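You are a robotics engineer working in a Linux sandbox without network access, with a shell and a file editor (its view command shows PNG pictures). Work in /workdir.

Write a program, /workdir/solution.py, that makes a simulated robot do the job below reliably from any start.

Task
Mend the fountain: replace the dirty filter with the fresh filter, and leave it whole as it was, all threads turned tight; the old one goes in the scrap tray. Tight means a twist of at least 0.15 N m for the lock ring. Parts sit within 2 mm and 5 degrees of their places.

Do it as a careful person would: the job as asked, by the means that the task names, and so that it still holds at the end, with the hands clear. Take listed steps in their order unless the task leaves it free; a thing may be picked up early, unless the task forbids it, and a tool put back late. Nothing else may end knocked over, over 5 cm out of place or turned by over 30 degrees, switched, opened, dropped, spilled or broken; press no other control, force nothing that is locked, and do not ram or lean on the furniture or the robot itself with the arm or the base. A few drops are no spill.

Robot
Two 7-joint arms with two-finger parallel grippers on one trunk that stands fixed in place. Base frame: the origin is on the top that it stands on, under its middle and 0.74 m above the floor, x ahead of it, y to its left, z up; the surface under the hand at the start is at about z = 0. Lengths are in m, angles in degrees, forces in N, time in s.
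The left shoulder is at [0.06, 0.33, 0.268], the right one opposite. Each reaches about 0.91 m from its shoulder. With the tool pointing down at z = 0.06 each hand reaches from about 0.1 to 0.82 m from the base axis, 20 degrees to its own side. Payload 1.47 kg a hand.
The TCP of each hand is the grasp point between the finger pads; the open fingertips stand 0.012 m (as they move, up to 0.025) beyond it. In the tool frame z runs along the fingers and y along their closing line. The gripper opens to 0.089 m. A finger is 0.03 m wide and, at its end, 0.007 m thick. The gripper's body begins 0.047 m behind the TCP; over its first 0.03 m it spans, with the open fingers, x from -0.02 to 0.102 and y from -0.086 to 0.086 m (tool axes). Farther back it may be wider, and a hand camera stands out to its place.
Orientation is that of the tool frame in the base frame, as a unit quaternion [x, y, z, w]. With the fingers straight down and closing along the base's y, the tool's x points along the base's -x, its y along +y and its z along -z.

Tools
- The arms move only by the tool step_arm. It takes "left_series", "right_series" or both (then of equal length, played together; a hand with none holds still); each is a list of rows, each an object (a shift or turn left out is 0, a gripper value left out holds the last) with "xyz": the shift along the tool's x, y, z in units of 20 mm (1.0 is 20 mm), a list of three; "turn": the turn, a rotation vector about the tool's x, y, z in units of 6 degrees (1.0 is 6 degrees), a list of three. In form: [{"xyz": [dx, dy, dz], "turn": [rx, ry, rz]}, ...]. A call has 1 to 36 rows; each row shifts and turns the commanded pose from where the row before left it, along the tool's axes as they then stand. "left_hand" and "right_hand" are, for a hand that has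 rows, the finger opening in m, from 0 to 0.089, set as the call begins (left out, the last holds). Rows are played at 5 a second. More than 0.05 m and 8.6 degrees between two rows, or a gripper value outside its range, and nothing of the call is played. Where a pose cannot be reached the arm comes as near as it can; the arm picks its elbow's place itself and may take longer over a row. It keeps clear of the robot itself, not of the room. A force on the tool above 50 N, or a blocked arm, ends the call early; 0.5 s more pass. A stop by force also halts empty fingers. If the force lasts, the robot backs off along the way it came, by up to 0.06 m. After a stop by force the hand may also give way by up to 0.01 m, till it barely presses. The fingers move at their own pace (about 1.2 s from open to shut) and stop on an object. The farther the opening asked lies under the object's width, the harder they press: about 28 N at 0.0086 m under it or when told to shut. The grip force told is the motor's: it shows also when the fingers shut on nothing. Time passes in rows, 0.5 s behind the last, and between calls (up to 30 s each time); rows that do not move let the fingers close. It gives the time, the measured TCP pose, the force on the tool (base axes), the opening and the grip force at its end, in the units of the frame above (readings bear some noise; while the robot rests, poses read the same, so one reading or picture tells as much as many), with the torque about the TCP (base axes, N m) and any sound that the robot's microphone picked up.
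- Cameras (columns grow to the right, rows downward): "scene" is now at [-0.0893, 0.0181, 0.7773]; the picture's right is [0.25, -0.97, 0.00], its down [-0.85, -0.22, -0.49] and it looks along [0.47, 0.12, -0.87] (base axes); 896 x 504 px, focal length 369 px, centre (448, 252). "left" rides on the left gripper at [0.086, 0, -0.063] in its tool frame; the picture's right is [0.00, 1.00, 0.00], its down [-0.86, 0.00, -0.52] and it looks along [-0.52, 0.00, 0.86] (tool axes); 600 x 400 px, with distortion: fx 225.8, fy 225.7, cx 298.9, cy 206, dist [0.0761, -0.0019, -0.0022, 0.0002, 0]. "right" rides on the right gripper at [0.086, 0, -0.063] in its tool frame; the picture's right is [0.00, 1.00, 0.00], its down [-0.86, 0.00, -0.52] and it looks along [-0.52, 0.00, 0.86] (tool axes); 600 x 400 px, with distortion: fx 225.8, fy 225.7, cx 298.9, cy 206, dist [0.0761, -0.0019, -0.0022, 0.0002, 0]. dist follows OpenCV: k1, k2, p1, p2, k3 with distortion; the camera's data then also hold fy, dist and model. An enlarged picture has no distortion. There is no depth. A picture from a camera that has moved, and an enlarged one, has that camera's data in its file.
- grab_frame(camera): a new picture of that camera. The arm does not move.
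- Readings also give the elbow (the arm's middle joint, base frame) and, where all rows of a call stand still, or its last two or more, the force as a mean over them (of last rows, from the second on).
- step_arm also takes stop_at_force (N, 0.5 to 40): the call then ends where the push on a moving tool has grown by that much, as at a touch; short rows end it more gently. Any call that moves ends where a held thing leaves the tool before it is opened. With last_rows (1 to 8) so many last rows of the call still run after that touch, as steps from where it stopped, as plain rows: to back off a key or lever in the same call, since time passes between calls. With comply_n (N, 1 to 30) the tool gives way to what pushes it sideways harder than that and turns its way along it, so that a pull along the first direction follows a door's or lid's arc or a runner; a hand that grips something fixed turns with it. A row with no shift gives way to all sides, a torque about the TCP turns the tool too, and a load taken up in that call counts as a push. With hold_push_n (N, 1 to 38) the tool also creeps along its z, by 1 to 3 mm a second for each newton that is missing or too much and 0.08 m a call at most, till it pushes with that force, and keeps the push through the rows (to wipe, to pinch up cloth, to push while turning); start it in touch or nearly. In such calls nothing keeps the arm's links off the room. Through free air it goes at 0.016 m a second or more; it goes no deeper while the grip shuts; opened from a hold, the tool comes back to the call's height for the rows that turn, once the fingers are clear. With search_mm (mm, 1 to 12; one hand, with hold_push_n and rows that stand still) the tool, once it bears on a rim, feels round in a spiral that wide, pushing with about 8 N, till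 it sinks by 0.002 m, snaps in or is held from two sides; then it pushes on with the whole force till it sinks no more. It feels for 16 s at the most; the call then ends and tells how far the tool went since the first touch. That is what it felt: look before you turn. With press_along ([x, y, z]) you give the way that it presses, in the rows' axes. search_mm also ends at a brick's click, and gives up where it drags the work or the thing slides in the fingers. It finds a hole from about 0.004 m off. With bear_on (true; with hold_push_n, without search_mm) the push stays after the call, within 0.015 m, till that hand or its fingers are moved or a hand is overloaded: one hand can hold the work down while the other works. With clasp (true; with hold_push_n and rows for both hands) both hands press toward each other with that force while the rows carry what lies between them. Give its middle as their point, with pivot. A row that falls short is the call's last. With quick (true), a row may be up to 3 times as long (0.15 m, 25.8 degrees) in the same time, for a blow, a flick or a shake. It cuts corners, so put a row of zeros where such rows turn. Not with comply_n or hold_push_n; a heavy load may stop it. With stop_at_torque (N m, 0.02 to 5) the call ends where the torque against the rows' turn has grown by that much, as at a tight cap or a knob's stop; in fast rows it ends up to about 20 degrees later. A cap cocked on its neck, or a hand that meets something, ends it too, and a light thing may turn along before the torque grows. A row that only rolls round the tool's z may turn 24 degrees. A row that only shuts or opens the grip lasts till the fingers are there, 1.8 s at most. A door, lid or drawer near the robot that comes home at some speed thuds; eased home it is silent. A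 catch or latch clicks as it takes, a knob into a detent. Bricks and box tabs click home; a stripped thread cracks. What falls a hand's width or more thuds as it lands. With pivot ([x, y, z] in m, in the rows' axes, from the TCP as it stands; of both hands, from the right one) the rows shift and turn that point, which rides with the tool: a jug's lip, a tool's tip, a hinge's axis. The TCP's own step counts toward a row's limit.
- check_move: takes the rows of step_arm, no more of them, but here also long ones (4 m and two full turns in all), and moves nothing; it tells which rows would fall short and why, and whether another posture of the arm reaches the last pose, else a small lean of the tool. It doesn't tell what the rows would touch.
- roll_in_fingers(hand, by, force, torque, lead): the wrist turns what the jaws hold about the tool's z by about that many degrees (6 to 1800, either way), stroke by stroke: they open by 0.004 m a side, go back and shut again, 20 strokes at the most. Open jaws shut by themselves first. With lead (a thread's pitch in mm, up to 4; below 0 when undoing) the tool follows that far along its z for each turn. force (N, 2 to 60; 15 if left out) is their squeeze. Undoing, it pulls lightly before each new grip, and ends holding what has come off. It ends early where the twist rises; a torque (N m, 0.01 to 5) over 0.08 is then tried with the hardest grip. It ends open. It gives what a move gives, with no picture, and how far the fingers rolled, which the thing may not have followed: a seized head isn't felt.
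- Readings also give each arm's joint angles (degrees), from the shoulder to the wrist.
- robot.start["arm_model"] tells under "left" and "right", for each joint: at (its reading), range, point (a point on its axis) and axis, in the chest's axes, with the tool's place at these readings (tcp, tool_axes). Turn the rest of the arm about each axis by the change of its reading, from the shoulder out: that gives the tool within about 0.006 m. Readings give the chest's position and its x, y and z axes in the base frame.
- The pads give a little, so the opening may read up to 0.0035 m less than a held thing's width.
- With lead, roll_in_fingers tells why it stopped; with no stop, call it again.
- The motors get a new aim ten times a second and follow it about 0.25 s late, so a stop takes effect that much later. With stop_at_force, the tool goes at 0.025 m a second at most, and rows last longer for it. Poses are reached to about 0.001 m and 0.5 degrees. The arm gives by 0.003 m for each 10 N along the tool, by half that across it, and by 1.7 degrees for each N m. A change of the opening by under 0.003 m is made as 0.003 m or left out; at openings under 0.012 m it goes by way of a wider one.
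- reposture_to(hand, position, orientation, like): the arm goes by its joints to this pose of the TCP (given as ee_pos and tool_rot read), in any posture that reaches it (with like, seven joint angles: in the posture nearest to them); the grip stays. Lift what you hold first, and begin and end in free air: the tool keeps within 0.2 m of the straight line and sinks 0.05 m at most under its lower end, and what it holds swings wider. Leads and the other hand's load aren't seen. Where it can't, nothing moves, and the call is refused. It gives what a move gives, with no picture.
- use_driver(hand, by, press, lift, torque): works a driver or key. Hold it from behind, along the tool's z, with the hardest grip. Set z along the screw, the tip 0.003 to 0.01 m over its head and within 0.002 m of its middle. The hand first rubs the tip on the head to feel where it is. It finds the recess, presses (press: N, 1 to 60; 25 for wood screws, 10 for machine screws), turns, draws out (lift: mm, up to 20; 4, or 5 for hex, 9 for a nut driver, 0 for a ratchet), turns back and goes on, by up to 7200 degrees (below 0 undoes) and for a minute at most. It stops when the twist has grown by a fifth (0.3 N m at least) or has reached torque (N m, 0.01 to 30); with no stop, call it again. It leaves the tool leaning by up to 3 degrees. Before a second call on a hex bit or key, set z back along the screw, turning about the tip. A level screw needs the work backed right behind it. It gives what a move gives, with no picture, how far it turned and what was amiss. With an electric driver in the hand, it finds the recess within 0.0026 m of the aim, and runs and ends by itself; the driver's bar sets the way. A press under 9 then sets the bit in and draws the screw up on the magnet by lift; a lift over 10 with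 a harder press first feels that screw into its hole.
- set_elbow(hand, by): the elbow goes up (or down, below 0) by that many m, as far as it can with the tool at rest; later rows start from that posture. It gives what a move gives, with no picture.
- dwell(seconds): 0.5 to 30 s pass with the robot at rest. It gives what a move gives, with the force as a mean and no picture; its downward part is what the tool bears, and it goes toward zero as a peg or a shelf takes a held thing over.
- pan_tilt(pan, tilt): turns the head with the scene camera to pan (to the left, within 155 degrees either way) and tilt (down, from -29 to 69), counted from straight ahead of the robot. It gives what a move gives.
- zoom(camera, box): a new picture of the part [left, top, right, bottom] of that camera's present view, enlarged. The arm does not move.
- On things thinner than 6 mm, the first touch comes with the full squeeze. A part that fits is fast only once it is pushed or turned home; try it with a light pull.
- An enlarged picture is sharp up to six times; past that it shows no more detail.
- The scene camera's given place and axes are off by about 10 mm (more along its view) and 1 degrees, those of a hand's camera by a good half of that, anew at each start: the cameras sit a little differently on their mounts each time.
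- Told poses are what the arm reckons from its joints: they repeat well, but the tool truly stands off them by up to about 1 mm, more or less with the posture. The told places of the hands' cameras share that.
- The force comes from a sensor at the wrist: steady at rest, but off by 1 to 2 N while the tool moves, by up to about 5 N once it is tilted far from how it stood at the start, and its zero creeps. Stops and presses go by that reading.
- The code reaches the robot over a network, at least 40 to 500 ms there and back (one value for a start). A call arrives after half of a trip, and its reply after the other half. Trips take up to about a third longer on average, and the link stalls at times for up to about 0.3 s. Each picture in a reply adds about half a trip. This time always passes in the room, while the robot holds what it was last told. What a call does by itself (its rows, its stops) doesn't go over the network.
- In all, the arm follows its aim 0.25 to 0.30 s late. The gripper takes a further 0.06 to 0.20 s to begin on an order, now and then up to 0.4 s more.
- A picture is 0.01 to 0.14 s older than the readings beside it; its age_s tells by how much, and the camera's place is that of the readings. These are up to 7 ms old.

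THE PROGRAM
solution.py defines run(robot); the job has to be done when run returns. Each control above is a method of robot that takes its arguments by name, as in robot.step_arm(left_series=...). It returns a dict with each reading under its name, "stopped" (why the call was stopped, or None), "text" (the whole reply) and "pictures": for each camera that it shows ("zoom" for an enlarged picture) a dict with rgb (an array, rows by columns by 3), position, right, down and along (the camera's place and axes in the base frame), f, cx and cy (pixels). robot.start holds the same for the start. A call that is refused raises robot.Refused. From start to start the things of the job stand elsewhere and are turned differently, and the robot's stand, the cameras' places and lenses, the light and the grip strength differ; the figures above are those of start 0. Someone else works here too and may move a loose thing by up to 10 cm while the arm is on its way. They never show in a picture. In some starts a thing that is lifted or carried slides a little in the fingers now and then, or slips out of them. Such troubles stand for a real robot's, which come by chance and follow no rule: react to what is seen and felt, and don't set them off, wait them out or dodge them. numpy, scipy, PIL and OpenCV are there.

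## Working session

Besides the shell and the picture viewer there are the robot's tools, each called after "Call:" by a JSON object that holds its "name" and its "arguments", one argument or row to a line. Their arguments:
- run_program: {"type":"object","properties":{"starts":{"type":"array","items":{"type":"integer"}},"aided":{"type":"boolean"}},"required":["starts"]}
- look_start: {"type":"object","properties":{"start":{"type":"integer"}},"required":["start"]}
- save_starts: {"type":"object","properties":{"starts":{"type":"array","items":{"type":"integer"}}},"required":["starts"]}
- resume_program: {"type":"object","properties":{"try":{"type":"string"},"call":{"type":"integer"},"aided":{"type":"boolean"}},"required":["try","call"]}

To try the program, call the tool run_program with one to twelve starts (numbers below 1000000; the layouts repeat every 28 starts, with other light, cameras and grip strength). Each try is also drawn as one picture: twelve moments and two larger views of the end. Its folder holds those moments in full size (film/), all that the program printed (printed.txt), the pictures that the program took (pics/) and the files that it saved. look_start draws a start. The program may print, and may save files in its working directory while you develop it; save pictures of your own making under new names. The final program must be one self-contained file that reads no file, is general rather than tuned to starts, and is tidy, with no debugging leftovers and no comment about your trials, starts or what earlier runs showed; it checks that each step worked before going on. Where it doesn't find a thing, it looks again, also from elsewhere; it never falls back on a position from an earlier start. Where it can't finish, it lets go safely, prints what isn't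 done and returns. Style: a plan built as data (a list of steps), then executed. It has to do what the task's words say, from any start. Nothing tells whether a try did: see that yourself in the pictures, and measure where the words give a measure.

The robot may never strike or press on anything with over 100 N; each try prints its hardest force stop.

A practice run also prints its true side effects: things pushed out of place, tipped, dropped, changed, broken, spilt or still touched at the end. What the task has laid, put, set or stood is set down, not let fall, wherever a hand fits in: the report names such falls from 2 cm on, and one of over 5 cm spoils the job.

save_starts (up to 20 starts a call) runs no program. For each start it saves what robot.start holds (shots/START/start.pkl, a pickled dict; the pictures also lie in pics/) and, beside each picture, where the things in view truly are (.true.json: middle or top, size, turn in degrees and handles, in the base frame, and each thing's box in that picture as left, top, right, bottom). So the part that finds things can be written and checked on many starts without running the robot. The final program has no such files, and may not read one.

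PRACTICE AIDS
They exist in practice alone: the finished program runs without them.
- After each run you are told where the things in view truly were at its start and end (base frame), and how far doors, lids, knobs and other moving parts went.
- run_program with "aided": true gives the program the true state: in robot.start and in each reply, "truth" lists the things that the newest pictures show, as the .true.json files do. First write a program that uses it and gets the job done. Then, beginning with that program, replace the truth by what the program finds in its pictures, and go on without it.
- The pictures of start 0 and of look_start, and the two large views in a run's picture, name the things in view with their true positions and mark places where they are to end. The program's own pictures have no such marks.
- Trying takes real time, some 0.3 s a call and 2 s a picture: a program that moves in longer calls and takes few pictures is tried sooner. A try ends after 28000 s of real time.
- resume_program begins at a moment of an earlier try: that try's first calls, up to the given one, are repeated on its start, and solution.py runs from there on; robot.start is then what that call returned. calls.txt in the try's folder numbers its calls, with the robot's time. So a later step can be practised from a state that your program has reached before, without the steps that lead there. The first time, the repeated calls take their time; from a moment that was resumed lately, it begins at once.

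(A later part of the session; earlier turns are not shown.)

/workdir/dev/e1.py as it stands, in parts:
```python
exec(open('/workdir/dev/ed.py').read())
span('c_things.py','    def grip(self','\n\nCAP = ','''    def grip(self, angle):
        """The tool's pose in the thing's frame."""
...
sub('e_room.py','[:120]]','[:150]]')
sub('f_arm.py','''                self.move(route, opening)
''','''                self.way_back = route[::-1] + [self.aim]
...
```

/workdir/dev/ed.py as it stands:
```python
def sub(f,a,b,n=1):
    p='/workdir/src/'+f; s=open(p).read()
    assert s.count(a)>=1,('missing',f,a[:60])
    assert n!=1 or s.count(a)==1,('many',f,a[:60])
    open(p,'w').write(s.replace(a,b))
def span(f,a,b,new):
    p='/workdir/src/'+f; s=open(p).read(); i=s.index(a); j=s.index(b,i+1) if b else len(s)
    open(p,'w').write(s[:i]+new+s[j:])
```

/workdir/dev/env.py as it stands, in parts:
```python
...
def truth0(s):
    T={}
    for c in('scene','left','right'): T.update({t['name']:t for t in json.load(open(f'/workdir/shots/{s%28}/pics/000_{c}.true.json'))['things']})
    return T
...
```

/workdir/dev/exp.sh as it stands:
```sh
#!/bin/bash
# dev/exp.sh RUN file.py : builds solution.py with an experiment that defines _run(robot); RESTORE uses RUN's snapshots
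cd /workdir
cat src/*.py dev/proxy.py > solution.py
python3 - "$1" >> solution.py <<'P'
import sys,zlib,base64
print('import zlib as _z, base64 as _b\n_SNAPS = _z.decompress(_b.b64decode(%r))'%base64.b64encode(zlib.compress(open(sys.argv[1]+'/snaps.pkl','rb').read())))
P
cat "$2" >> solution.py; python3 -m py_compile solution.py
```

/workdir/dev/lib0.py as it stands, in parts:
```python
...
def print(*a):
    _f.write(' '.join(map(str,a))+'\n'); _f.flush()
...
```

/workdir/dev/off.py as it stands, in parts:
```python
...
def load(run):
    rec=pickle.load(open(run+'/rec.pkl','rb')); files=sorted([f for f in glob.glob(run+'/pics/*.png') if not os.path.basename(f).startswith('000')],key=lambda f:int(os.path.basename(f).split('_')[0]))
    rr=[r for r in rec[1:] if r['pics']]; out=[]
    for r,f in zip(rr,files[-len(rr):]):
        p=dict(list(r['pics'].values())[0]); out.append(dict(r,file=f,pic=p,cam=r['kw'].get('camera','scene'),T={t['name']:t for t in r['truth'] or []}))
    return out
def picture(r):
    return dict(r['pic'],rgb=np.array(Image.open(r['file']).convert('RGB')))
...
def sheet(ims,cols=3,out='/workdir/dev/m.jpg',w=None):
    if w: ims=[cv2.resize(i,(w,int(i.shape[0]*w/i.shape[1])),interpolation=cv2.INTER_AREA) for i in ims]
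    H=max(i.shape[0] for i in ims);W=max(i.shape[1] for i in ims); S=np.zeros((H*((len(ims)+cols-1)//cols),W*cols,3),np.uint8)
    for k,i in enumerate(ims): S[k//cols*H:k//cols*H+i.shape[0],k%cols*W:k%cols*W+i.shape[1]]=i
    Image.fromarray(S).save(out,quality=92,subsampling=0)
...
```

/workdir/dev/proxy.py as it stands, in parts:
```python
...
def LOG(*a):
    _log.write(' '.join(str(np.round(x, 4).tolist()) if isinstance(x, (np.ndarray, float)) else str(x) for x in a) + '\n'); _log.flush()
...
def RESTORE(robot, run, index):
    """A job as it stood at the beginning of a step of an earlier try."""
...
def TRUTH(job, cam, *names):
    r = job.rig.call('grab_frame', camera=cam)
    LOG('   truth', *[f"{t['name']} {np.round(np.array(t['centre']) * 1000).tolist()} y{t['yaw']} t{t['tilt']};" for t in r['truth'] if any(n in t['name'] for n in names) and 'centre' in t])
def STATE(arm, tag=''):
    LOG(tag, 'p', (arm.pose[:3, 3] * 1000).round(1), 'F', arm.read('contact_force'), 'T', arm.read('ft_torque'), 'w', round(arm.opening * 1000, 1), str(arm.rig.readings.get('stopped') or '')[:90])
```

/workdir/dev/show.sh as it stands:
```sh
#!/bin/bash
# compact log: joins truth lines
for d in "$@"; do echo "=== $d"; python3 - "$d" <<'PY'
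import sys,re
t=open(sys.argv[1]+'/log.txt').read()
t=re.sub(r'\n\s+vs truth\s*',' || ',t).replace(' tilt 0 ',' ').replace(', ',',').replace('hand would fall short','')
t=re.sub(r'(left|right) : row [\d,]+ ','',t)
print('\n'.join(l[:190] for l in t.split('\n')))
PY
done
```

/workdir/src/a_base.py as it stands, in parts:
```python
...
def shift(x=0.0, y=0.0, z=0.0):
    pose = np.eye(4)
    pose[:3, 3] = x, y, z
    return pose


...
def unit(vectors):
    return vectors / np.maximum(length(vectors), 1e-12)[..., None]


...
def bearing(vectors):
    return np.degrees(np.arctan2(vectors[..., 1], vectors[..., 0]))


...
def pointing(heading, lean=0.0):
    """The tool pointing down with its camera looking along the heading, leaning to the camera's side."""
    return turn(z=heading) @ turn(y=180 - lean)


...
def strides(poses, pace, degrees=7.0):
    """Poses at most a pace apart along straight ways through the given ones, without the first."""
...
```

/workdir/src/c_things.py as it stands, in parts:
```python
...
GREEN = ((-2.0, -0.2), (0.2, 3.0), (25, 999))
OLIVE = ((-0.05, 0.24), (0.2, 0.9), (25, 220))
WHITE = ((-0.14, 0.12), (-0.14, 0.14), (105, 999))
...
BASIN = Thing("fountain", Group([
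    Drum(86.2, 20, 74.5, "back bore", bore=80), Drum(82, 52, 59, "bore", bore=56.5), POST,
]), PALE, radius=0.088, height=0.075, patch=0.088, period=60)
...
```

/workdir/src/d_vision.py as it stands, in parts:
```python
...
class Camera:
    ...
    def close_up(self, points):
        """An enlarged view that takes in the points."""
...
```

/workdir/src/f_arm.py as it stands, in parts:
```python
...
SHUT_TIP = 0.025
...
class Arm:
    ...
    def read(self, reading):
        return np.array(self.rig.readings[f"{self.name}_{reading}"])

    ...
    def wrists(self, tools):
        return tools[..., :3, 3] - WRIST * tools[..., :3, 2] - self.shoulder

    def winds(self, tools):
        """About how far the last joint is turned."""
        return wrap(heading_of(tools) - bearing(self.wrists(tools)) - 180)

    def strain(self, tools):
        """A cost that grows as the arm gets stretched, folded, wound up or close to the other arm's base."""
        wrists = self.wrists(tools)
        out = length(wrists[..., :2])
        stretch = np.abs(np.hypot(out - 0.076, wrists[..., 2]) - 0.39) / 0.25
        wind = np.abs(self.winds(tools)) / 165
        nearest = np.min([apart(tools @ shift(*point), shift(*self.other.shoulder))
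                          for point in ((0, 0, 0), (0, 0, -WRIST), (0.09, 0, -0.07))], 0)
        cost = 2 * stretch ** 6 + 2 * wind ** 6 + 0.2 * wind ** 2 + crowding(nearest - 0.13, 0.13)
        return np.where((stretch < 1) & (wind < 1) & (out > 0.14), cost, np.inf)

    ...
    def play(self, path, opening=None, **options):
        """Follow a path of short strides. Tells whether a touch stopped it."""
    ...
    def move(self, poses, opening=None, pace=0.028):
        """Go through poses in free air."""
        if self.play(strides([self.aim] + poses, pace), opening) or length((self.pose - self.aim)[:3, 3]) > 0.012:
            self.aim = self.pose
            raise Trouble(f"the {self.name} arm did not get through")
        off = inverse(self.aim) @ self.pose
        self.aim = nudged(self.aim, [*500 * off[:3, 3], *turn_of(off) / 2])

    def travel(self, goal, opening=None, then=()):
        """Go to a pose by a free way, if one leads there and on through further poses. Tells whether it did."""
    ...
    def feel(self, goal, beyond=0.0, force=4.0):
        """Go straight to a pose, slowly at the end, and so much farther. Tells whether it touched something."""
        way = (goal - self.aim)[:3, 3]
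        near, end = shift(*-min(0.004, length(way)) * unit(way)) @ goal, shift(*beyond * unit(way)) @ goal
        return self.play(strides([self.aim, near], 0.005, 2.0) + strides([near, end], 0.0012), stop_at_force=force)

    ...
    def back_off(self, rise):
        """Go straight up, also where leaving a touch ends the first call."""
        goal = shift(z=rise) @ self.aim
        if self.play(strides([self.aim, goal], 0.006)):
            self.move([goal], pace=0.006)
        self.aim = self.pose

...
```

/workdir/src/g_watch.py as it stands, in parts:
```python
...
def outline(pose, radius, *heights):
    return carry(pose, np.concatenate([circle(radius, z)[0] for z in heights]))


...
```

```bash
cd /workdir && python3 - <<'E'
exec(open('dev/ed.py').read())
sub('c_things.py','OLIVE = ((-0.05, 0.24), (0.2, 0.9), (25, 220))','OLIVE = ((-0.08, 0.19), (-0.04, 0.9), (25, 235))')
sub('f_arm.py','''        stretch = np.abs(np.hypot(out - 0.076, wrists[..., 2]) - 0.39) / 0.25''','''        stretch = (np.hypot(out - 0.076, wrists[..., 2]) - 0.39) / 0.25''')
E
./build.sh dev; python3 - <<'E'
exec(open('/workdir/dev/env.py').read())
for s in (4,21,10,13,12,27):
    T=truth0(s)
    print(s)
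    for n,t in T.items():
        if n in ('fountain basin','fresh filter','scrap tray') or 'centre' in t and np.hypot(*(np.array(t['centre'])-T['fountain basin']['centre'])[:2])>0.06 and np.hypot(*(np.array(t['centre'])-T['fountain basin']['centre'])[:2])<0.4: print('  ',n,t.get('centre'),t.get('size'),t.get('yaw'),t.get('tilt'))
E
```

```text
1434 solution.py
4
   fountain basin [0.27, -0.171, 0.079] [0.173, 0.173, 0.16] -124.0 4
   fresh filter [0.245, -0.281, 0.008] [0.11, 0.107, 0.022] -101.0 3
   steel cat dish [0.392, -0.462, 0.016] [0.136, 0.133, 0.043] -78.0 0
   fountain leaflet [0.496, 0.148, 0.127] [0.42, 0.193, 0.265] -86.0 0
21
   fountain basin [0.275, -0.196, 0.078] [0.173, 0.173, 0.16] -127.0 4
   fresh filter [0.247, -0.317, 0.006] [0.11, 0.107, 0.022] -104.0 1
   fountain leaflet [0.57, -0.041, 0.126] [0.42, 0.193, 0.265] -80.0 0
10
   fountain basin [0.158, -0.599, 0.093] [0.173, 0.173, 0.16] -93.0 13
   fresh filter [0.145, -0.658, 0.01] [0.11, 0.107, 0.022] -47.0 0
   steel cat dish [0.387, -0.783, 0.02] [0.136, 0.133, 0.043] -57.0 0
13
   fountain basin [0.254, -0.282, 0.084] [0.173, 0.173, 0.16] -112.0 12
   fresh filter [0.218, -0.335, 0.001] [0.11, 0.107, 0.022] -76.0 0
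   fountain leaflet [0.565, -0.094, 0.123] [0.42, 0.193, 0.265] -97.0 0
   steel cat dish [0.538, -0.467, 0.012] [0.136, 0.133, 0.043] -94.0 0
12
   fountain basin [0.198, -0.138, 0.074] [0.173, 0.173, 0.16] -100.0 0
   fresh filter [0.256, -0.27, 0.005] [0.11, 0.107, 0.022] -68.0 0
27
   fountain basin [0.286, -0.205, 0.079] [0.173, 0.173, 0.16] -119.0 0
   fresh filter [0.329, -0.372, 0.01] [0.11, 0.107, 0.022] -76.0 0
   fountain leaflet [0.531, -0.029, 0.132] [0.42, 0.193, 0.265] -87.0 0
   steel cat dish [0.602, -0.428, 0.02] [0.136, 0.133, 0.043] -84.0 0
   scrap tray [0.219, 0.196, 0.01] [0.17, 0.17, 0.022] -84.0 0
```

Call:
{"name": "run_program", "arguments": {
  "starts": [26,4,21,10,13],
  "aided": true
}}

```text
start 26: the program ran to its end; ended at 1158 s after 342 calls; force stops 0; side effects: none; picture: runs/022_start26/film.png
truly, at the start (base frame, m): fountain basin middle [0.083, 0.174, 0.072], turned -98.0 degrees; drinking dish middle [0.083, 0.174, 0.074], turned -98.0 degrees; fresh filter middle [0.158, -0.093, 0.004], turned -88.0 degrees; flower stem middle [0.083, 0.174, 0.114], turned -98.0 degrees; petal ring middle [0.083, 0.174, 0.136], turned -98.0 degrees; nozzle cap middle [0.083, 0.174, 0.153], turned -98.0 degrees; scrap top [0.298, 0.384, -0.003], turned -91.0 degrees; steel cat dish middle [0.604, -0.281, 0.014], turned -91.0 degrees; clay flowerpot middle [0.376, 0.633, 0.045], turned -91.0 degrees; clay flowerpot middle [0.614, 0.479, 0.056], turned -91.0 degrees; scrap tray middle [0.298, 0.384, 0.004], turned -91.0 degrees; steel cat dish middle [0.342, -0.417, 0.014], turned -91.0 degrees
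truly, at the end (base frame, m): fountain basin middle [0.079, 0.174, 0.072], turned -81.0 degrees; drinking dish middle [0.079, 0.173, 0.074], turned -81.0 degrees; flower stem middle [0.079, 0.174, 0.114], turned -98.0 degrees; petal ring middle [0.08, 0.174, 0.136], turned -98.0 degrees; lock ring middle [0.079, 0.174, 0.092], turned 77.0 degrees; nozzle cap middle [0.079, 0.174, 0.153], turned -12.0 degrees; dirty filter middle [0.299, 0.385, 0.008], turned -1.0 degrees; scrap top [0.298, 0.384, -0.003], turned -91.0 degrees; steel cat dish middle [0.342, -0.417, 0.014], turned -91.0 degrees
unscrew the lock ring: the lock ring does not come free
The fountain is whole again with the fresh filter, and the dirty one lies in the scrap tray.

start 4: the program ran to its end; ended at 258 s after 138 calls; force stops 0; side effects: none; picture: runs/022_start4/film.png
truly, at the start (base frame, m): fountain basin middle [0.27, -0.171, 0.079], turned -124.0 degrees; drinking dish middle [0.27, -0.171, 0.081], turned -124.0 degrees; fresh filter middle [0.245, -0.281, 0.008], turned -101.0 degrees; flower stem middle [0.271, -0.167, 0.121], turned -126.0 degrees; petal ring middle [0.271, -0.166, 0.143], turned -127.0 degrees; lock ring middle [0.27, -0.17, 0.099], turned -124.0 degrees; nozzle cap middle [0.271, -0.165, 0.16], turned -124.0 degrees; scrap top [0.222, 0.118, -0.001], turned 68.0 degrees; steel cat dish middle [0.392, -0.462, 0.016], turned -78.0 degrees; fountain leaflet middle [0.496, 0.148, 0.127], turned -86.0 degrees
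truly, at the end (base frame, m): fountain basin middle [0.27, -0.171, 0.079], turned -124.0 degrees; drinking dish middle [0.27, -0.171, 0.081], turned -124.0 degrees; fresh filter middle [0.245, -0.281, 0.008], turned -101.0 degrees; flower stem middle [0.271, -0.167, 0.121], turned -126.0 degrees; petal ring middle [0.271, -0.166, 0.143], turned -127.0 degrees; nozzle cap middle [0.271, -0.165, 0.16], turned -124.0 degrees; scrap top [0.222, 0.118, -0.001], turned 68.0 degrees; clay flowerpot middle [0.199, 0.57, 0.047], turned -78.0 degrees; clay flowerpot middle [0.464, 0.472, 0.058], turned -78.0 degrees; steel cat dish middle [0.392, -0.462, 0.016], turned -78.0 degrees
find the fresh filter: the fresh filter is not to be seen
find the fresh filter: the fresh filter is not to be seen
find the fresh filter: the fresh filter is not to be seen
Not done: find the fresh filter; pull off the nozzle cap; take off the petal ring; take off the flower stem; unscrew the lock ring; take off the drinking dish; put the dirty filter in the scrap tray; put in the fresh filter; put back the drinking dish; put back the lock ring; tighten the lock ring; put back the flower stem; put back the petal ring; put back the nozzle cap; press the nozzle cap home; take the hands clear

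start 21: the program ran to its end; ended at 669 s after 256 calls; force stops 0; side effects: none; picture: runs/022_start21/film.png
truly, at the start (base frame, m): fountain basin middle [0.275, -0.196, 0.078], turned -127.0 degrees; drinking dish middle [0.275, -0.195, 0.08], turned -127.0 degrees; fresh filter middle [0.247, -0.317, 0.006], turned -104.0 degrees; flower stem middle [0.275, -0.193, 0.12], turned -127.0 degrees; petal ring middle [0.275, -0.192, 0.142], turned -127.0 degrees; lock ring middle [0.275, -0.194, 0.098], turned -127.0 degrees; nozzle cap middle [0.276, -0.191, 0.158], turned -127.0 degrees; dirty filter middle [0.275, -0.197, 0.061], turned -127.0 degrees; scrap top [0.248, 0.2, -0.002], turned -80.0 degrees; steel cat dish middle [0.44, -0.579, 0.015], turned -80.0 degrees; fountain leaflet middle [0.57, -0.041, 0.126], turned -80.0 degrees; steel cat dish middle [0.672, -0.396, 0.015], turned -80.0 degrees
truly, at the end (base frame, m): fountain basin middle [0.273, -0.203, 0.074], turned -126.0 degrees; drinking dish middle [0.211, -0.53, 0.005], turned 149.0 degrees; fresh filter middle [0.301, -0.379, 0.005], turned 29.0 degrees; flower stem middle [0.361, 0.01, 0.009], turned -74.0 degrees; petal ring middle [0.422, -0.35, 0.001], turned -165.0 degrees; lock ring middle [0.572, -0.53, 0.001], turned 15.0 degrees; nozzle cap middle [0.271, -0.02, 0.002], turned 179.0 degrees; dirty filter middle [0.249, 0.2, 0.009], turned 175.0 degrees; scrap top [0.248, 0.2, -0.002], turned -80.0 degrees; clay flowerpot middle [0.279, 0.459, 0.046], turned -80.0 degrees; steel cat dish middle [0.44, -0.579, 0.015], turned -80.0 degrees
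pull off the nozzle cap: the nozzle cap does not come to rest where it should
put in the fresh filter: the fountain is not where it was
put in the fresh filter: the fresh filter does not go down the post
put in the fresh filter: the fresh filter does not go down the post
Not done: put in the fresh filter; put back the drinking dish; put back the lock ring; tighten the lock ring; put back the flower stem; put back the petal ring; put back the nozzle cap; press the nozzle cap home; take the hands clear

start 10: the program ran to its end; ended at 253 s after 116 calls; force stops 0; side effects: none; picture: runs/022_start10/film.png
truly, at the start (base frame, m): fountain basin middle [0.158, -0.599, 0.093], turned -93.0 degrees; drinking dish middle [0.158, -0.598, 0.094], turned -93.0 degrees; fresh filter middle [0.145, -0.658, 0.01], turned -47.0 degrees; flower stem middle [0.16, -0.589, 0.134], turned -93.0 degrees; petal ring middle [0.161, -0.584, 0.155], turned -92.0 degrees; lock ring middle [0.159, -0.594, 0.112], turned -93.0 degrees; nozzle cap middle [0.162, -0.582, 0.171], turned -93.0 degrees; scrap top [-0.092, -0.14, 0.003], turned -57.0 degrees; fountain leaflet middle [0.255, -0.176, 0.131], turned -49.0 degrees; clay flowerpot middle [0.119, 0.114, 0.062], turned -57.0 degrees; steel cat dish middle [0.387, -0.783, 0.02], turned -57.0 degrees
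truly, at the end (base frame, m): fountain basin middle [0.158, -0.599, 0.093], turned -93.0 degrees; drinking dish middle [0.158, -0.598, 0.094], turned -93.0 degrees; fresh filter middle [0.145, -0.658, 0.01], turned -47.0 degrees; flower stem middle [0.16, -0.589, 0.134], turned -93.0 degrees; petal ring middle [0.161, -0.584, 0.155], turned -92.0 degrees; lock ring middle [0.159, -0.594, 0.112], turned -93.0 degrees; nozzle cap middle [0.162, -0.582, 0.171], turned -93.0 degrees; scrap top [-0.092, -0.14, 0.003], turned -57.0 degrees; steel cat dish middle [0.387, -0.783, 0.02], turned -57.0 degrees
find the fresh filter: the fresh filter is not to be seen
find the fresh filter: the fresh filter is not to be seen
find the fresh filter: the fresh filter is not to be seen
Not done: find the fresh filter; pull off the nozzle cap; take off the petal ring; take off the flower stem; unscrew the lock ring; take off the drinking dish; put the dirty filter in the scrap tray; put in the fresh filter; put back the drinking dish; put back the lock ring; tighten the lock ring; put back the flower stem; put back the petal ring; put back the nozzle cap; press the nozzle cap home; take the hands clear

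start 13: the program ran to its end; ended at 265 s after 135 calls; force stops 0; side effects: none; picture: runs/022_start13/film.png
truly, at the start (base frame, m): fountain basin middle [0.254, -0.282, 0.084], turned -112.0 degrees; drinking dish middle [0.254, -0.282, 0.085], turned -112.0 degrees; fresh filter middle [0.218, -0.335, 0.001], turned -76.0 degrees; flower stem middle [0.259, -0.274, 0.125], turned -111.0 degrees; petal ring middle [0.261, -0.27, 0.146], turned -111.0 degrees; lock ring middle [0.256, -0.278, 0.103], turned -112.0 degrees; nozzle cap middle [0.263, -0.268, 0.162], turned -112.0 degrees; dirty filter middle [0.252, -0.285, 0.067], turned -112.0 degrees; scrap top [0.276, 0.216, -0.006], turned -94.0 degrees; fountain leaflet middle [0.565, -0.094, 0.123], turned -97.0 degrees; steel cat dish middle [0.268, -0.586, 0.012], turned -94.0 degrees; steel cat dish middle [0.538, -0.467, 0.012], turned -94.0 degrees
truly, at the end (base frame, m): fountain basin middle [0.254, -0.282, 0.084], turned -112.0 degrees; drinking dish middle [0.254, -0.282, 0.085], turned -112.0 degrees; fresh filter middle [0.218, -0.335, 0.001], turned -76.0 degrees; flower stem middle [0.259, -0.274, 0.125], turned -111.0 degrees; petal ring middle [0.261, -0.27, 0.146], turned -111.0 degrees; lock ring middle [0.256, -0.278, 0.103], turned -112.0 degrees; nozzle cap middle [0.263, -0.268, 0.162], turned -112.0 degrees; scrap top [0.276, 0.216, -0.006], turned -94.0 degrees; clay flowerpot middle [0.37, 0.459, 0.043], turned -94.0 degrees; steel cat dish middle [0.268, -0.586, 0.012], turned -94.0 degrees
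find the fresh filter: the fresh filter is not to be seen
find the fresh filter: the fresh filter is not to be seen
find the fresh filter: the fresh filter is not to be seen
Not done: find the fresh filter; pull off the nozzle cap; take off the petal ring; take off the flower stem; unscrew the lock ring; take off the drinking dish; put the dirty filter in the scrap tray; put in the fresh filter; put back the drinking dish; put back the lock ring; tighten the lock ring; put back the flower stem; put back the petal ring; put back the nozzle cap; press the nozzle cap home; take the hands clear
```

```bash
cd /workdir && dev/show.sh runs/022_start26 | grep -B8 -A14 TROUBLE | head -50; dev/show.sh runs/022_start13 | head -24;  dev/show.sh runs/022_start10 | head -24; python3 - <<'E'
exec(open('/workdir/dev/env.py').read())
ims=[]
for s in (13,10):
    R=[r for r in load(f'runs/022_start{s}') if r['name']=='zoom'][:9]
    ims+=[picture(r)['rgb'] for r in (R[-4:] if s==13 else R[1:5])]
sheet(ims,4,w=480)
E
```

```text
  load left flower stem 0.76 0.75 [0.5,0.2,0.6] [0.0,-0.2,0.3] || [-0.6,0.3,1.0] 1 [128]
  set down True [-0.1,-0.3,-0.2] [0.3,-0.23,-0.0068]
  measure flower stem 0.86 True || [-1.0,-0.3,0.5] 0 [133]
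[133] t=282.4 7 unscrew the lock ring
  holds lock ring [('l',5.6,97)] 35
  fountain 0.82 || [-0.1,0.7,1.2] 1 [136] || [-0.0,0.4,1.2] 1 [136]
  on post lock ring 0.58 True [0.0,0.0,-0.2] 0.3 || [-0.0,0.4,-0.0]  [136]
  seized 0.0326 [0.1,-0.0,-0.8] [3.7,0.5,-0.3]
TROUBLE [146] the lock ring does not come free pop
  holds lock ring [('l',4.6,97)] 35
  fountain 0.81 || [0.2,0.4,1.3] 0 [153] || [0.2,0.2,1.3] 0 [153]
  on post lock ring 0.59 True [0.7,1.8,1.8] 0.7 || [0.2,2.1,-3.9]  [153]
  seized 0.0336 [-0.0,-0.4,-0.1] [-1.1,0.0,0.2]
  load left lock ring 0.62 0.31 [6.7,0.2,-7.1] [-0.3,0.9,-0.0] || [2.4,-0.7,2.1]  [163]
  set down True [-0.1,-0.4,3.6] [0.48,0.37,-0.0068]
  measure lock ring 0.69 True || [-0.1,0.5,0.6]  [168]
[168] t=683.6 8 take off the drinking dish
  holds drinking dish [('l',3.1,127)] 9
  fountain 0.81 || [0.3,1.1,1.6] 0 [171] || [0.6,0.6,1.6] -17 [171]
  on post drinking dish 0.81 True [-0.0,-0.2,0.5] 0.3 || [0.6,0.4,1.6] 0 [171]
  seized 0.0387 [0.1,0.3,-0.2] [-0.1,0.3,0.4]
  load left drinking dish 0.76 0.75 [-0.3,-0.3,0.2] [0.1,0.4,-0.1] || [-0.3,0.4,0.9] 1 [178]
  set down True [0.0,-0.7,0.6] [0.27,0.07,-0.0068]
=== runs/022_start13
[0] t=0.0 0 survey the table
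  sight scene 0.82 [0.2481,-0.3064,-0.0031] 12.8
[25] t=45.5 1 calibrate the cameras
  sight left 0.77 [0.239,-0.2953,-0.0024] 12.6
  sight left 0.85 [0.2462,-0.2998,-0.0028] 12.1
  sight left 0.78 [0.2451,-0.2972,-0.0033] 12.2
  sight left 0.87 [0.2452,-0.2964,0.0058] 12.5
  sight right 0.78 [0.2422,-0.2936,0.0078] 12.7
  sight right 0.8 [0.2456,-0.2965,0.0071] 12.4
  sight right 0.85 [0.2463,-0.2958,0.0059] 12.1
  sight right 0.76 [0.2455,-0.2958,0.0063] 11.9
  calibrated [[-3.6,-0.83,-6.03,0.11,-0.3,0.15],[1.02,5.7,-7.34,0.19,0.76,0.12],[4.38,-0.73,1.49,0.31,0.03,-0.27]] table -0.0069 || [0.5,0.5,0.1] 0 tilt 12 [53]
[53] t=106.6 2 find the scrap tray
  find scrap tray 0.75 || (old) [2.9,-4.9,3.0] -1 [53]
[53] t=106.6 3 find the fresh filter
  find fresh filter 0.4
  search fresh filter scene 0.31
  measure fresh filter 0.24 True || (old) [57.1,-263.9,3.1] 17 [57]
  search fresh filter left 0.29
  search fresh filter left 0.36
  measure fresh filter 0.19 True || (old) [-167.9,677.0,3.1] -1 [62]
  search fresh filter left 0.3
  search fresh filter right 0.43
=== runs/022_start10
[0] t=0.0 0 survey the table
  sight scene 0.39 [0.1374,-0.5902,-0.0084] 10.4
  sight right 0.81 [0.1635,-0.6139,0.0106] 13.0
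[26] t=54.0 1 calibrate the cameras
  sight right 0.76 [0.1585,-0.6131,0.0139] 13.1
  sight right 0.86 [0.1549,-0.6197,0.0183] 13.1
  sight right 0.84 [0.155,-0.616,0.0167] 12.9
  sight right 0.88 [0.155,-0.6163,0.0164] 13.1
  calibrated [[0.0,0.0,0.0,-0.0,0.0,-0.0],[0.0,-0.0,0.0,-0.0,-0.0,0.0],[2.78,-2.54,-2.63,-0.82,0.55,-0.26]] table 0.0021 || [0.8,0.3,0.4] 0 tilt 13 [38]
[38] t=74.6 2 find the scrap tray
  find scrap tray 0.85 || [38]
[38] t=74.6 3 find the fresh filter
  find fresh filter 0.44
  search fresh filter scene 0.28
  search fresh filter left 0.29
  search fresh filter left 0.31
  measure fresh filter 0.2 True || (old) [-91.8,978.0,3.0] 2 [46]
  search fresh filter left 0.29
  search fresh filter right 0.41
  measure fresh filter 0.34 True || [241.4,-125.8,3.4] 15 [53]
  search fresh filter right 0.38
  measure fresh filter 0.34 True || (old) [384.8,130.4,3.4] 28 [57]
  search fresh filter right 0.3
```

View /workdir/dev/m.jpg

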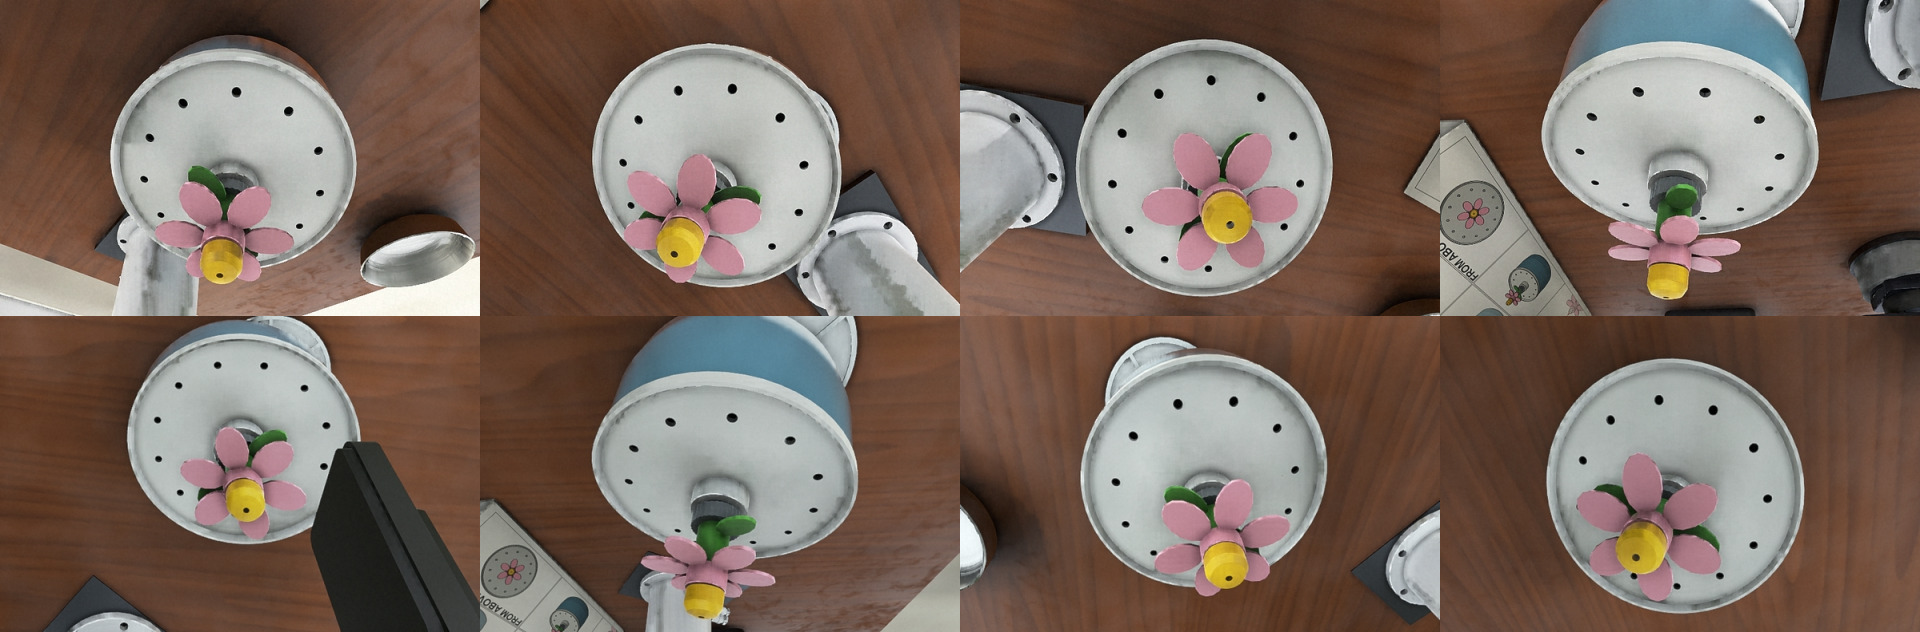

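```bash
cd /workdir && python3 dev/rec.py runs/022_start26 136 163 ring basin | sed 's/ring [0-9.,-]* y-98.0 t0//' | cut -c1-230; python3 - <<'E'
import pickle
rec=pickle.load(open('/workdir/runs/022_start26/rec.pkl','rb'))
for r in rec:
    if r['name']=='roll_in_fingers': print(r['n'],r['extra'],r['state']['left_joint angles'])
E
```

```text
136 zoom l basin 83.0,175.0,72.0 y-99.0 t0 ring 210.0,610.0,0.0 y30.0 t0 ring 83.0,175.0,93.0 y-99.0 t0
137 step_ l series=1 p 82.6,175.3,205.3 z 0.00,0.00,-1.00 yaw 97.1 F -0.1,0.1,-0.1 T -0.01,0.00,0.01 w55.0  
138 step_ l series=22 force=5.0 p 82.6,175.5,113.2 z 0.00,0.00,-1.00 yaw 97.2 F 0.0,0.0,0.1 T -0.01,0.02,0.01 w55.0  
139 step_ l series=1 hand=0.0 p 83.1,175.4,113.4 z 0.01,0.00,-1.00 yaw 97.2 F 3.7,0.5,-0.3 T -0.14,0.34,0.08 w32.6  
140 roll_ l by=-720 lead=-2 p 82.8,175.4,115.2 z 0.01,0.01,-1.00 yaw -118.2 F -0.4,0.0,-0.2 T -0.01,-0.03,0.00 w49.9  
141 roll_ l by=-720 lead=-2 p 83.0,175.5,116.8 z 0.00,0.01,-1.00 yaw -114.5 F 0.1,0.6,-0.4 T -0.10,0.03,0.01 w50.9  
142 roll_ l by=-720 lead=-2 p 83.5,176.2,118.0 z -0.01,0.01,-1.00 yaw -107.4 F 0.0,0.4,-0.4 T -0.05,0.02,0.01 w50.9  
143 roll_ l by=-720 lead=-2 p 83.1,176.3,119.1 z -0.02,0.01,-1.00 yaw -107.2 F 0.0,0.2,-0.2 T -0.03,0.02,0.02 w50.9  
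144 roll_ l by=-720 lead=-2 p 82.6,176.0,124.6 z -0.02,-0.01,-1.00 yaw -106.8 F -0.1,0.1,-0.3 T -0.02,0.01,0.01 w33.3 ome off its thread and is still held 
145 step_ l series=1 hand=0.0 p 82.6,176.1,124.5 z -0.02,-0.01,-1.00 yaw -106.8 F 0.0,0.3,-0.5 T -0.05,0.02,0.01 w33.3  
146 step_ l series=20 force=11.0 p 83.0,176.1,148.9 z -0.02,-0.01,-1.00 yaw -106.8 F -0.4,0.3,-0.1 T -0.04,-0.04,0.01 w33.3  
147 grab_ l basin 83.0,176.0,72.0 y-98.0 t0 ring 210.0,610.0,0.0 y30.0 t0 ring 83.0,176.0,128.0 y56.0 t0
148 step_ l series=1 hand=0.045 p 83.0,176.2,148.7 z -0.02,-0.01,-1.00 yaw -106.8 F -0.4,0.4,-0.2 T -0.06,-0.04,0.01 w45.1  
149 step_ l series=16 p 83.0,176.2,148.7 z -0.02,-0.01,-1.00 yaw -106.8 F -0.3,0.3,-0.1 T -0.05,-0.02,0.01 w45.1  
150 step_ l series=16 p 83.0,176.2,148.7 z -0.02,-0.01,-1.00 yaw -106.8 F -0.3,0.5,-0.1 T -0.07,-0.02,0.01 w45.1  
152 step_ l series=26 hand=0.056 p 83.4,175.3,206.3 z -0.00,0.00,-1.00 yaw 97.0 F -0.3,0.3,-0.1 T -0.05,-0.03,0.00 w55.0  
153 zoom l basin 83.0,176.0,72.0 y-98.0 t0 ring 210.0,610.0,0.0 y30.0 t0 ring 83.0,176.0,99.0 y60.0 t0
154 step_ l series=1 p 83.0,175.7,206.3 z -0.00,0.00,-1.00 yaw 97.1 F -0.2,0.2,-0.2 T -0.05,-0.01,0.00 w55.0  
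155 step_ l series=22 force=5.0 p 83.3,175.9,114.1 z 0.00,-0.00,-1.00 yaw 97.1 F -0.3,0.1,-0.2 T -0.02,-0.03,0.02 w55.0  
156 step_ l series=1 hand=0.0 p 83.2,175.8,114.2 z 0.00,-0.00,-1.00 yaw 97.1 F -1.1,0.0,0.2 T -0.04,0.00,0.02 w33.6  
157 roll_ l by=-720 lead=-2 p 76.5,171.4,121.2 z 0.01,0.01,-1.00 yaw -132.7 F 0.2,0.3,-0.5 T -0.06,0.04,0.00 w33.6 ome off its thread and is still held 
158 step_ l series=1 hand=0.0 p 76.5,171.4,121.2 z 0.01,0.01,-1.00 yaw -132.7 F 0.1,0.3,-0.5 T -0.05,0.04,0.00 w33.6  
159 step_ l series=21 force=11.0 p 76.0,171.6,207.4 z 0.01,0.01,-1.00 yaw -132.7 F 0.0,0.5,-0.5 T -0.08,0.02,0.00 w33.6  
161 step_ l series=36 p 479.2,369.3,106.0 z 0.00,-0.00,-1.00 yaw 164.9 F 0.0,0.4,0.1 T -0.07,0.02,0.00 w33.6  
162 step_ l series=1 p 479.5,368.9,78.9 z 0.00,-0.00,-1.00 yaw 164.9 F 0.3,0.4,-0.2 T -0.07,0.06,0.00 w33.6  
163 zoom l basin 79.0,173.0,72.0 y-81.0 t0 ring 210.0,610.0,0.0 y30.0 t0 ring 483.0,368.0,63.0 y-162.0 t0
140 {'fingers rolled': -280.0, 'strokes': 9} [106.1, -79.5, -31.4, 181.0, -31.7, 79.3, 168.5]
141 {'fingers rolled': -309.0, 'strokes': 7} [103.3, -78.3, -28.3, 181.0, -28.4, 78.1, 169.3]
142 {'fingers rolled': -242.0, 'strokes': 7} [100.4, -77.7, -26.2, 181.1, -25.5, 77.3, 173.3]
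143 {'fingers rolled': -240.0, 'strokes': 7} [100.5, -78.9, -27.0, 181.1, -26.0, 78.0, 173.4]
144 {'stopped': 'it has come off its thread and is still held', 'fingers rolled': -160.0, 'strokes': 4} [98.9, -79.5, -24.2, 180.9, -23.1, 78.2, 172.1]
157 {'stopped': 'it has come off its thread and is still held', 'fingers rolled': -311.0, 'strokes': 4} [103.6, -76.7, -24.6, 180.6, -25.0, 76.4, 151.3]
263 {'fingers rolled': 720.0, 'strokes': 6} [110.2, -82.5, -35.9, 180.4, -35.4, 82.0, 27.4]
264 {'stopped': 'the twist at the wrist rose to the torque asked for', 'fingers rolled': 412.0, 'strokes': 5} [103.0, -79.5, -29.3, 181.7, -28.6, 77.5, 16.8]
```

```bash
cd /workdir && python3 - <<'E'
import pickle,glob,numpy as np
for run in sorted(glob.glob('/workdir/runs/02[12]_start*')):
    rec=pickle.load(open(run+'/rec.pkl','rb')); o=[]
    for a,r in zip(rec,rec[1:]):
        if r['name']=='roll_in_fingers':
            h=r['kw']['hand']; j=lambda x:x['state'][h+'_joint angles']
            d=(np.array(r['state'][h+'_ee_pos'])-a['state'][h+'_ee_pos'])*1000
            o.append(f"{h[0]}{j(a)[6]:.0f}>{j(r)[6]:.0f}:{r['extra'].get('fingers rolled',0):.0f}/{r['extra'].get('strokes')} d{np.hypot(*d[:2]):.0f} t{r['state']['time']-a['state']['time']:.0f}")
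            j4=j(r)[3]
    if o: print(run[-7:],f'j4={j4:.0f}',' | '.join(o))
rec=pickle.load(open('/workdir/runs/022_start26/rec.pkl','rb'))
print(rec[140]['text'][:400]); print(rec[146]['text'][:400])
s=pickle.load(open('/workdir/shots/0/start.pkl','rb')); print([j['range'] for j in s['arm_model']['left']['joints']] if 'joints' in s['arm_model']['left'] else s['arm_model']['left'].keys())
E
```

```text
_start0 j4=157 l-10>154:-720/5 d1 t53 | l154>170:-380/3 d1 t32 | l-22>-14:720/6 d1 t53 | l-14>-123:329/4 d0 t30
start11 j4=164 l-13>145:-720/5 d1 t53 | l145>170:-390/3 d0 t32 | l-22>-172:720/5 d1 t43 | l-172>-124:319/4 d1 t38
start12 j4=169 r-15>-153:-720/5 d1 t53 | r-153>-172:-390/3 d0 t32 | r10>155:720/5 d1 t43 | r155>113:329/4 d0 t38
start20 j4=174 l-20>-17:-720/6 d0 t64 | l-17>117:-520/4 d0 t36
start23 j4=164 l-4>159:-720/5 d1 t52 | l159>167:-370/3 d1 t32 | l-11>-163:720/5 d0 t43 | l-163>-123:330/4 d0 t37
start24 j4=174 l-6>-6:-720/6 d0 t65 | l-6>102:-490/4 d1 t36
start27 j4=164 r-13>-160:-720/5 d1 t53 | r-160>-172:-380/3 d0 t32
_start6 j4=120 l-19>141:-720/5 d1 t53 | l141>167:-390/3 d1 t32 | r36>30:720/6 d0 t53 | r30>-3:368/5 d1 t40
_start7 j4=169 r28>-140:-720/5 d0 t52 | r-140>-168:-390/3 d0 t32 | l-14>-163:720/5 d1 t43 | l-163>-125:330/4 d1 t38
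_start8 j4=158 l-9>155:-720/5 d0 t52 | l155>165:-370/3 d1 t32 | l-14>-159:720/5 d1 t43 | l-159>-118:340/4 d1 t37
_start9 j4=123 r51>-117:-720/5 d1 t53 | r-117>-164:-410/3 d1 t32 | r50>41:720/6 d1 t53 | r41>-1:352/5 d0 t39
start21 j4=163 r-23>-161:-720/5 d1 t53 | r-161>-172:-380/3 d1 t32
start26 j4=182 l38>168:-280/9 d0 t70 | l168>169:-309/7 d0 t70 | l169>173:-242/7 d1 t68 | l173>173:-240/7 d0 t68 | l173>172:-160/4 d1 t34 | l46>151:-311/4 d8 t32 | l20>27:720/6 d0 t53 | l27>17:412/5 d0 t39
time: 367.9
left_ee_pos: [0.0828, 0.1754, 0.1152]
left_tool_rot: [0.858, 0.514, 0.006, -0.002]
left_contact_force: [-0.4, 0.0, -0.2]
left_mean force: [-0.09, 0.02, -0.12]
left_ft_torque: [-0.01, -0.03, 0.0]
left_width: 0.0499
left_grip_force: 0.1
left_joint angles: [106.1, -79.5, -31.4, 181.0, -31.7, 79.3, 168.5]
left_elbow: [0.1641, 0.5909, 0.3651]
right_ee_pos: [0.2897, -0.6065, 0.3955]
right_to
time: 610.4
left_ee_pos: [0.083, 0.1761, 0.1489]
left_tool_rot: [0.803, 0.596, -0.01, -0.003]
left_contact_force: [-0.4, 0.3, -0.1]
left_ft_torque: [-0.04, -0.04, 0.01]
left_width: 0.0333
left_grip_force: 27.8
left_joint angles: [97.9, -78.9, -18.9, 177.3, -17.6, 81.0, 169.9]
left_elbow: [0.115, 0.6029, 0.3729]
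left hand out of reach, approached as far as the arm can: row 6 (row 6: the arm would m
dict_keys(['at', 'range', 'point', 'axis', 'slides', 'tcp', 'tool_axes'])
```

```bash
cd /workdir && cat > dev/x.py <<'E'
def _run(robot):
    job = RESTORE(robot, None, 3); room = job.room; arm = job.arms[1]
    basin = room.poses[BASIN]; room.table = outline(basin, 0.073, 0.0)[:, 2].min()
    F = np.array([0.145, -0.658, room.table]); out = unit((F - basin[:3, 3]) * (1, 1, 0))
    LOG('table', room.table, 'out', out)
    tool = shift(*F + 0.053 * out + (0, 0, 0.009)) @ pointing(bearing(out) + 180, 10) @ shift(z=-SHUT_TIP)
    LOG(arm.strain(tool), arm.winds(tool))
    hover = tool @ shift(z=-0.14)
    LOG(arm.travel(hover, 0.0, then=[tool]))
    arm.move([tool @ shift(z=-0.03)], pace=0.012); STATE(arm, 'near')
    LOG(arm.feel(tool, beyond=0.008)); STATE(arm, 'touch'); LOG(tool[:3, 3]); TRUTH(job, 'right', 'basin', 'fresh')
    for k in range(4):
        arm.play(strides([arm.aim, shift(*0.015 * out) @ arm.aim], 0.0015) if k else [arm.aim] * 8, hold_push_n=20, bear_on=True, press_along=(-tool[2, :3]).tolist())
        STATE(arm, 'drag'); TRUTH(job, 'right', 'basin', 'fresh')
    arm.back_off(0.12); TRUTH(job, 'right', 'basin', 'fresh')
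E
dev/exp.sh runs/022_start10 dev/x.py
```

```text
(no output)
```

Call:
{"name": "resume_program", "arguments": {
  "try": "022_start10",
  "call": 38,
  "aided": true
}}

```text
start 10: the program ran to its end; ended at 108 s after 15 calls; force stops 0; side effects: none; picture: runs/023_start10/film.png
truly, at the start (base frame, m): fountain basin middle [0.158, -0.599, 0.093], turned -93.0 degrees; drinking dish middle [0.158, -0.598, 0.094], turned -93.0 degrees; fresh filter middle [0.145, -0.658, 0.01], turned -47.0 degrees; flower stem middle [0.16, -0.589, 0.134], turned -93.0 degrees; petal ring middle [0.161, -0.584, 0.155], turned -92.0 degrees; lock ring middle [0.159, -0.594, 0.112], turned -93.0 degrees; nozzle cap middle [0.162, -0.582, 0.171], turned -93.0 degrees; scrap top [-0.092, -0.14, 0.003], turned -57.0 degrees; fountain leaflet middle [0.255, -0.176, 0.131], turned -49.0 degrees; clay flowerpot middle [0.119, 0.114, 0.062], turned -57.0 degrees; steel cat dish middle [0.387, -0.783, 0.02], turned -57.0 degrees
truly, at the end (base frame, m): fountain basin middle [0.158, -0.599, 0.093], turned -93.0 degrees; drinking dish middle [0.158, -0.598, 0.094], turned -93.0 degrees; fresh filter middle [0.145, -0.658, 0.01], turned -47.0 degrees; flower stem middle [0.16, -0.589, 0.134], turned -92.0 degrees; petal ring middle [0.161, -0.584, 0.155], turned -92.0 degrees; lock ring middle [0.159, -0.594, 0.112], turned -93.0 degrees; nozzle cap middle [0.162, -0.582, 0.171], turned -93.0 degrees; scrap top [-0.092, -0.14, 0.003], turned -57.0 degrees; steel cat dish middle [0.387, -0.783, 0.02], turned -57.0 degrees
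```

```bash
cd /workdir && cat $(ls -d runs/* | tail -1)/log.txt
```

```text
table -0.0008 out [-0.2326, -0.9726, -0.0]
0.0035 -21.6986
True
near p [130.0, -719.1, 62.5] F [-0.3, 0.2, 0.1] T [-0.03, -0.04, -0.01] w 0.0 
True
touch p [131.2, -714.1, 32.2] F [-0.3, 0.2, 0.4] T [-0.02, -0.02, 0.0] w 0.0 stopped in row 13 (right hand): the force on the tool changed by as much as was asked; the
[0.1317, -0.7138, 0.0328]
   truth fountain basin [158.0, -599.0, 93.0] y-93.0 t13; fresh filter [145.0, -658.0, 10.0] y-47.0 t0;
drag p [131.2, -715.2, 31.9] F [-2.1, 6.2, 19.5] T [0.21, -0.02, 0.03] w 0.0 
   truth fountain basin [158.0, -599.0, 93.0] y-93.0 t13; fresh filter [145.0, -658.0, 10.0] y-47.0 t0;
drag p [128.6, -728.2, 29.5] F [0.0, 7.2, 17.7] T [0.36, -0.13, 0.05] w 0.0 
   truth fountain basin [158.0, -599.0, 93.0] y-93.0 t13; fresh filter [145.0, -658.0, 10.0] y-47.0 t0;
drag p [126.5, -740.6, 25.8] F [1.5, 11.2, 18.0] T [0.05, -0.01, -0.03] w 0.0 
   truth fountain basin [158.0, -599.0, 93.0] y-93.0 t13; fresh filter [145.0, -658.0, 10.0] y-47.0 t0;
drag p [123.2, -755.8, 25.8] F [2.7, 11.6, 19.4] T [0.04, -0.01, -0.02] w 0.0 
   truth fountain basin [158.0, -599.0, 93.0] y-93.0 t13; fresh filter [145.0, -658.0, 10.0] y-47.0 t0;
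   truth fountain basin [158.0, -599.0, 93.0] y-93.0 t13; fresh filter [145.0, -658.0, 10.0] y-47.0 t0;
real 40 cpu 1 {'check_move': [1, 0.3], 'step_arm': [8, 32.9], 'grab_frame': [6, 6.7]}
```

```bash
cd /workdir && cat > dev/x.py <<'E'
def _run(robot):
    job = RESTORE(robot, None, 3); room = job.room; arm = job.arms[1]
    basin = room.poses[BASIN]; room.table = outline(basin, 0.073, 0.0)[:, 2].min()
    F = np.array([0.145, -0.658, room.table]); out = unit((F - basin[:3, 3]) * (1, 1, 0))
    tool = shift(*basin[:2, 3], room.table + 0.06) @ shift(*0.11 * out) @ pointing(bearing(out) + 180, 0)
    LOG(arm.travel(shift(z=0.12) @ tool, 0.05, then=[tool]))
    arm.move([tool], pace=0.012); STATE(arm, 'near')
    for k in range(9):
        arm.play(strides([arm.aim, shift(*-0.012 * out) @ arm.aim], 0.002))
        STATE(arm, 'push'); TRUTH(job, 'right', 'basin', 'fresh')
    arm.move([shift(*0.01 * out) @ arm.aim])
    arm.back_off(0.16); TRUTH(job, 'right', 'basin', 'fresh')
    b = shift(0.178, -0.52, 0.03)
    if arm.travel(b @ pointing(150, 28) @ shift(-0.035, 0, -0.17), 0.089): arm.camera.close_up(outline(b, 0.11, -0.03, 0.05))
E
dev/exp.sh runs/022_start10 dev/x.py
```

```text
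(no output)
```

Call:
{"name": "resume_program", "arguments": {
  "try": "022_start10",
  "call": 38,
  "aided": true
}}

```text
start 10: the program ran to its end; ended at 123 s after 27 calls; force stops 0; side effects: none; picture: runs/024_start10/film.png
truly, at the start (base frame, m): fountain basin middle [0.158, -0.599, 0.093], turned -93.0 degrees; drinking dish middle [0.158, -0.598, 0.094], turned -93.0 degrees; fresh filter middle [0.145, -0.658, 0.01], turned -47.0 degrees; flower stem middle [0.16, -0.589, 0.134], turned -93.0 degrees; petal ring middle [0.161, -0.584, 0.155], turned -92.0 degrees; lock ring middle [0.159, -0.594, 0.112], turned -93.0 degrees; nozzle cap middle [0.162, -0.582, 0.171], turned -93.0 degrees; scrap top [-0.092, -0.14, 0.003], turned -57.0 degrees; fountain leaflet middle [0.255, -0.176, 0.131], turned -49.0 degrees; clay flowerpot middle [0.119, 0.114, 0.062], turned -57.0 degrees; steel cat dish middle [0.387, -0.783, 0.02], turned -57.0 degrees
truly, at the end (base frame, m): fountain basin middle [0.177, -0.521, 0.092], turned -93.0 degrees; drinking dish middle [0.177, -0.519, 0.093], turned -93.0 degrees; fresh filter middle [0.162, -0.587, 0.01], turned -46.0 degrees; flower stem middle [0.179, -0.513, 0.133], turned -94.0 degrees; petal ring middle [0.18, -0.507, 0.154], turned -93.0 degrees; lock ring middle [0.178, -0.517, 0.111], turned -94.0 degrees; nozzle cap middle [0.181, -0.505, 0.171], turned -93.0 degrees; dirty filter middle [0.177, -0.524, 0.075], turned -93.0 degrees; scrap top [-0.092, -0.14, 0.003], turned -57.0 degrees; steel cat dish middle [0.53, -0.525, 0.02], turned -57.0 degrees; fountain leaflet middle [0.255, -0.176, 0.131], turned -49.0 degrees
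```

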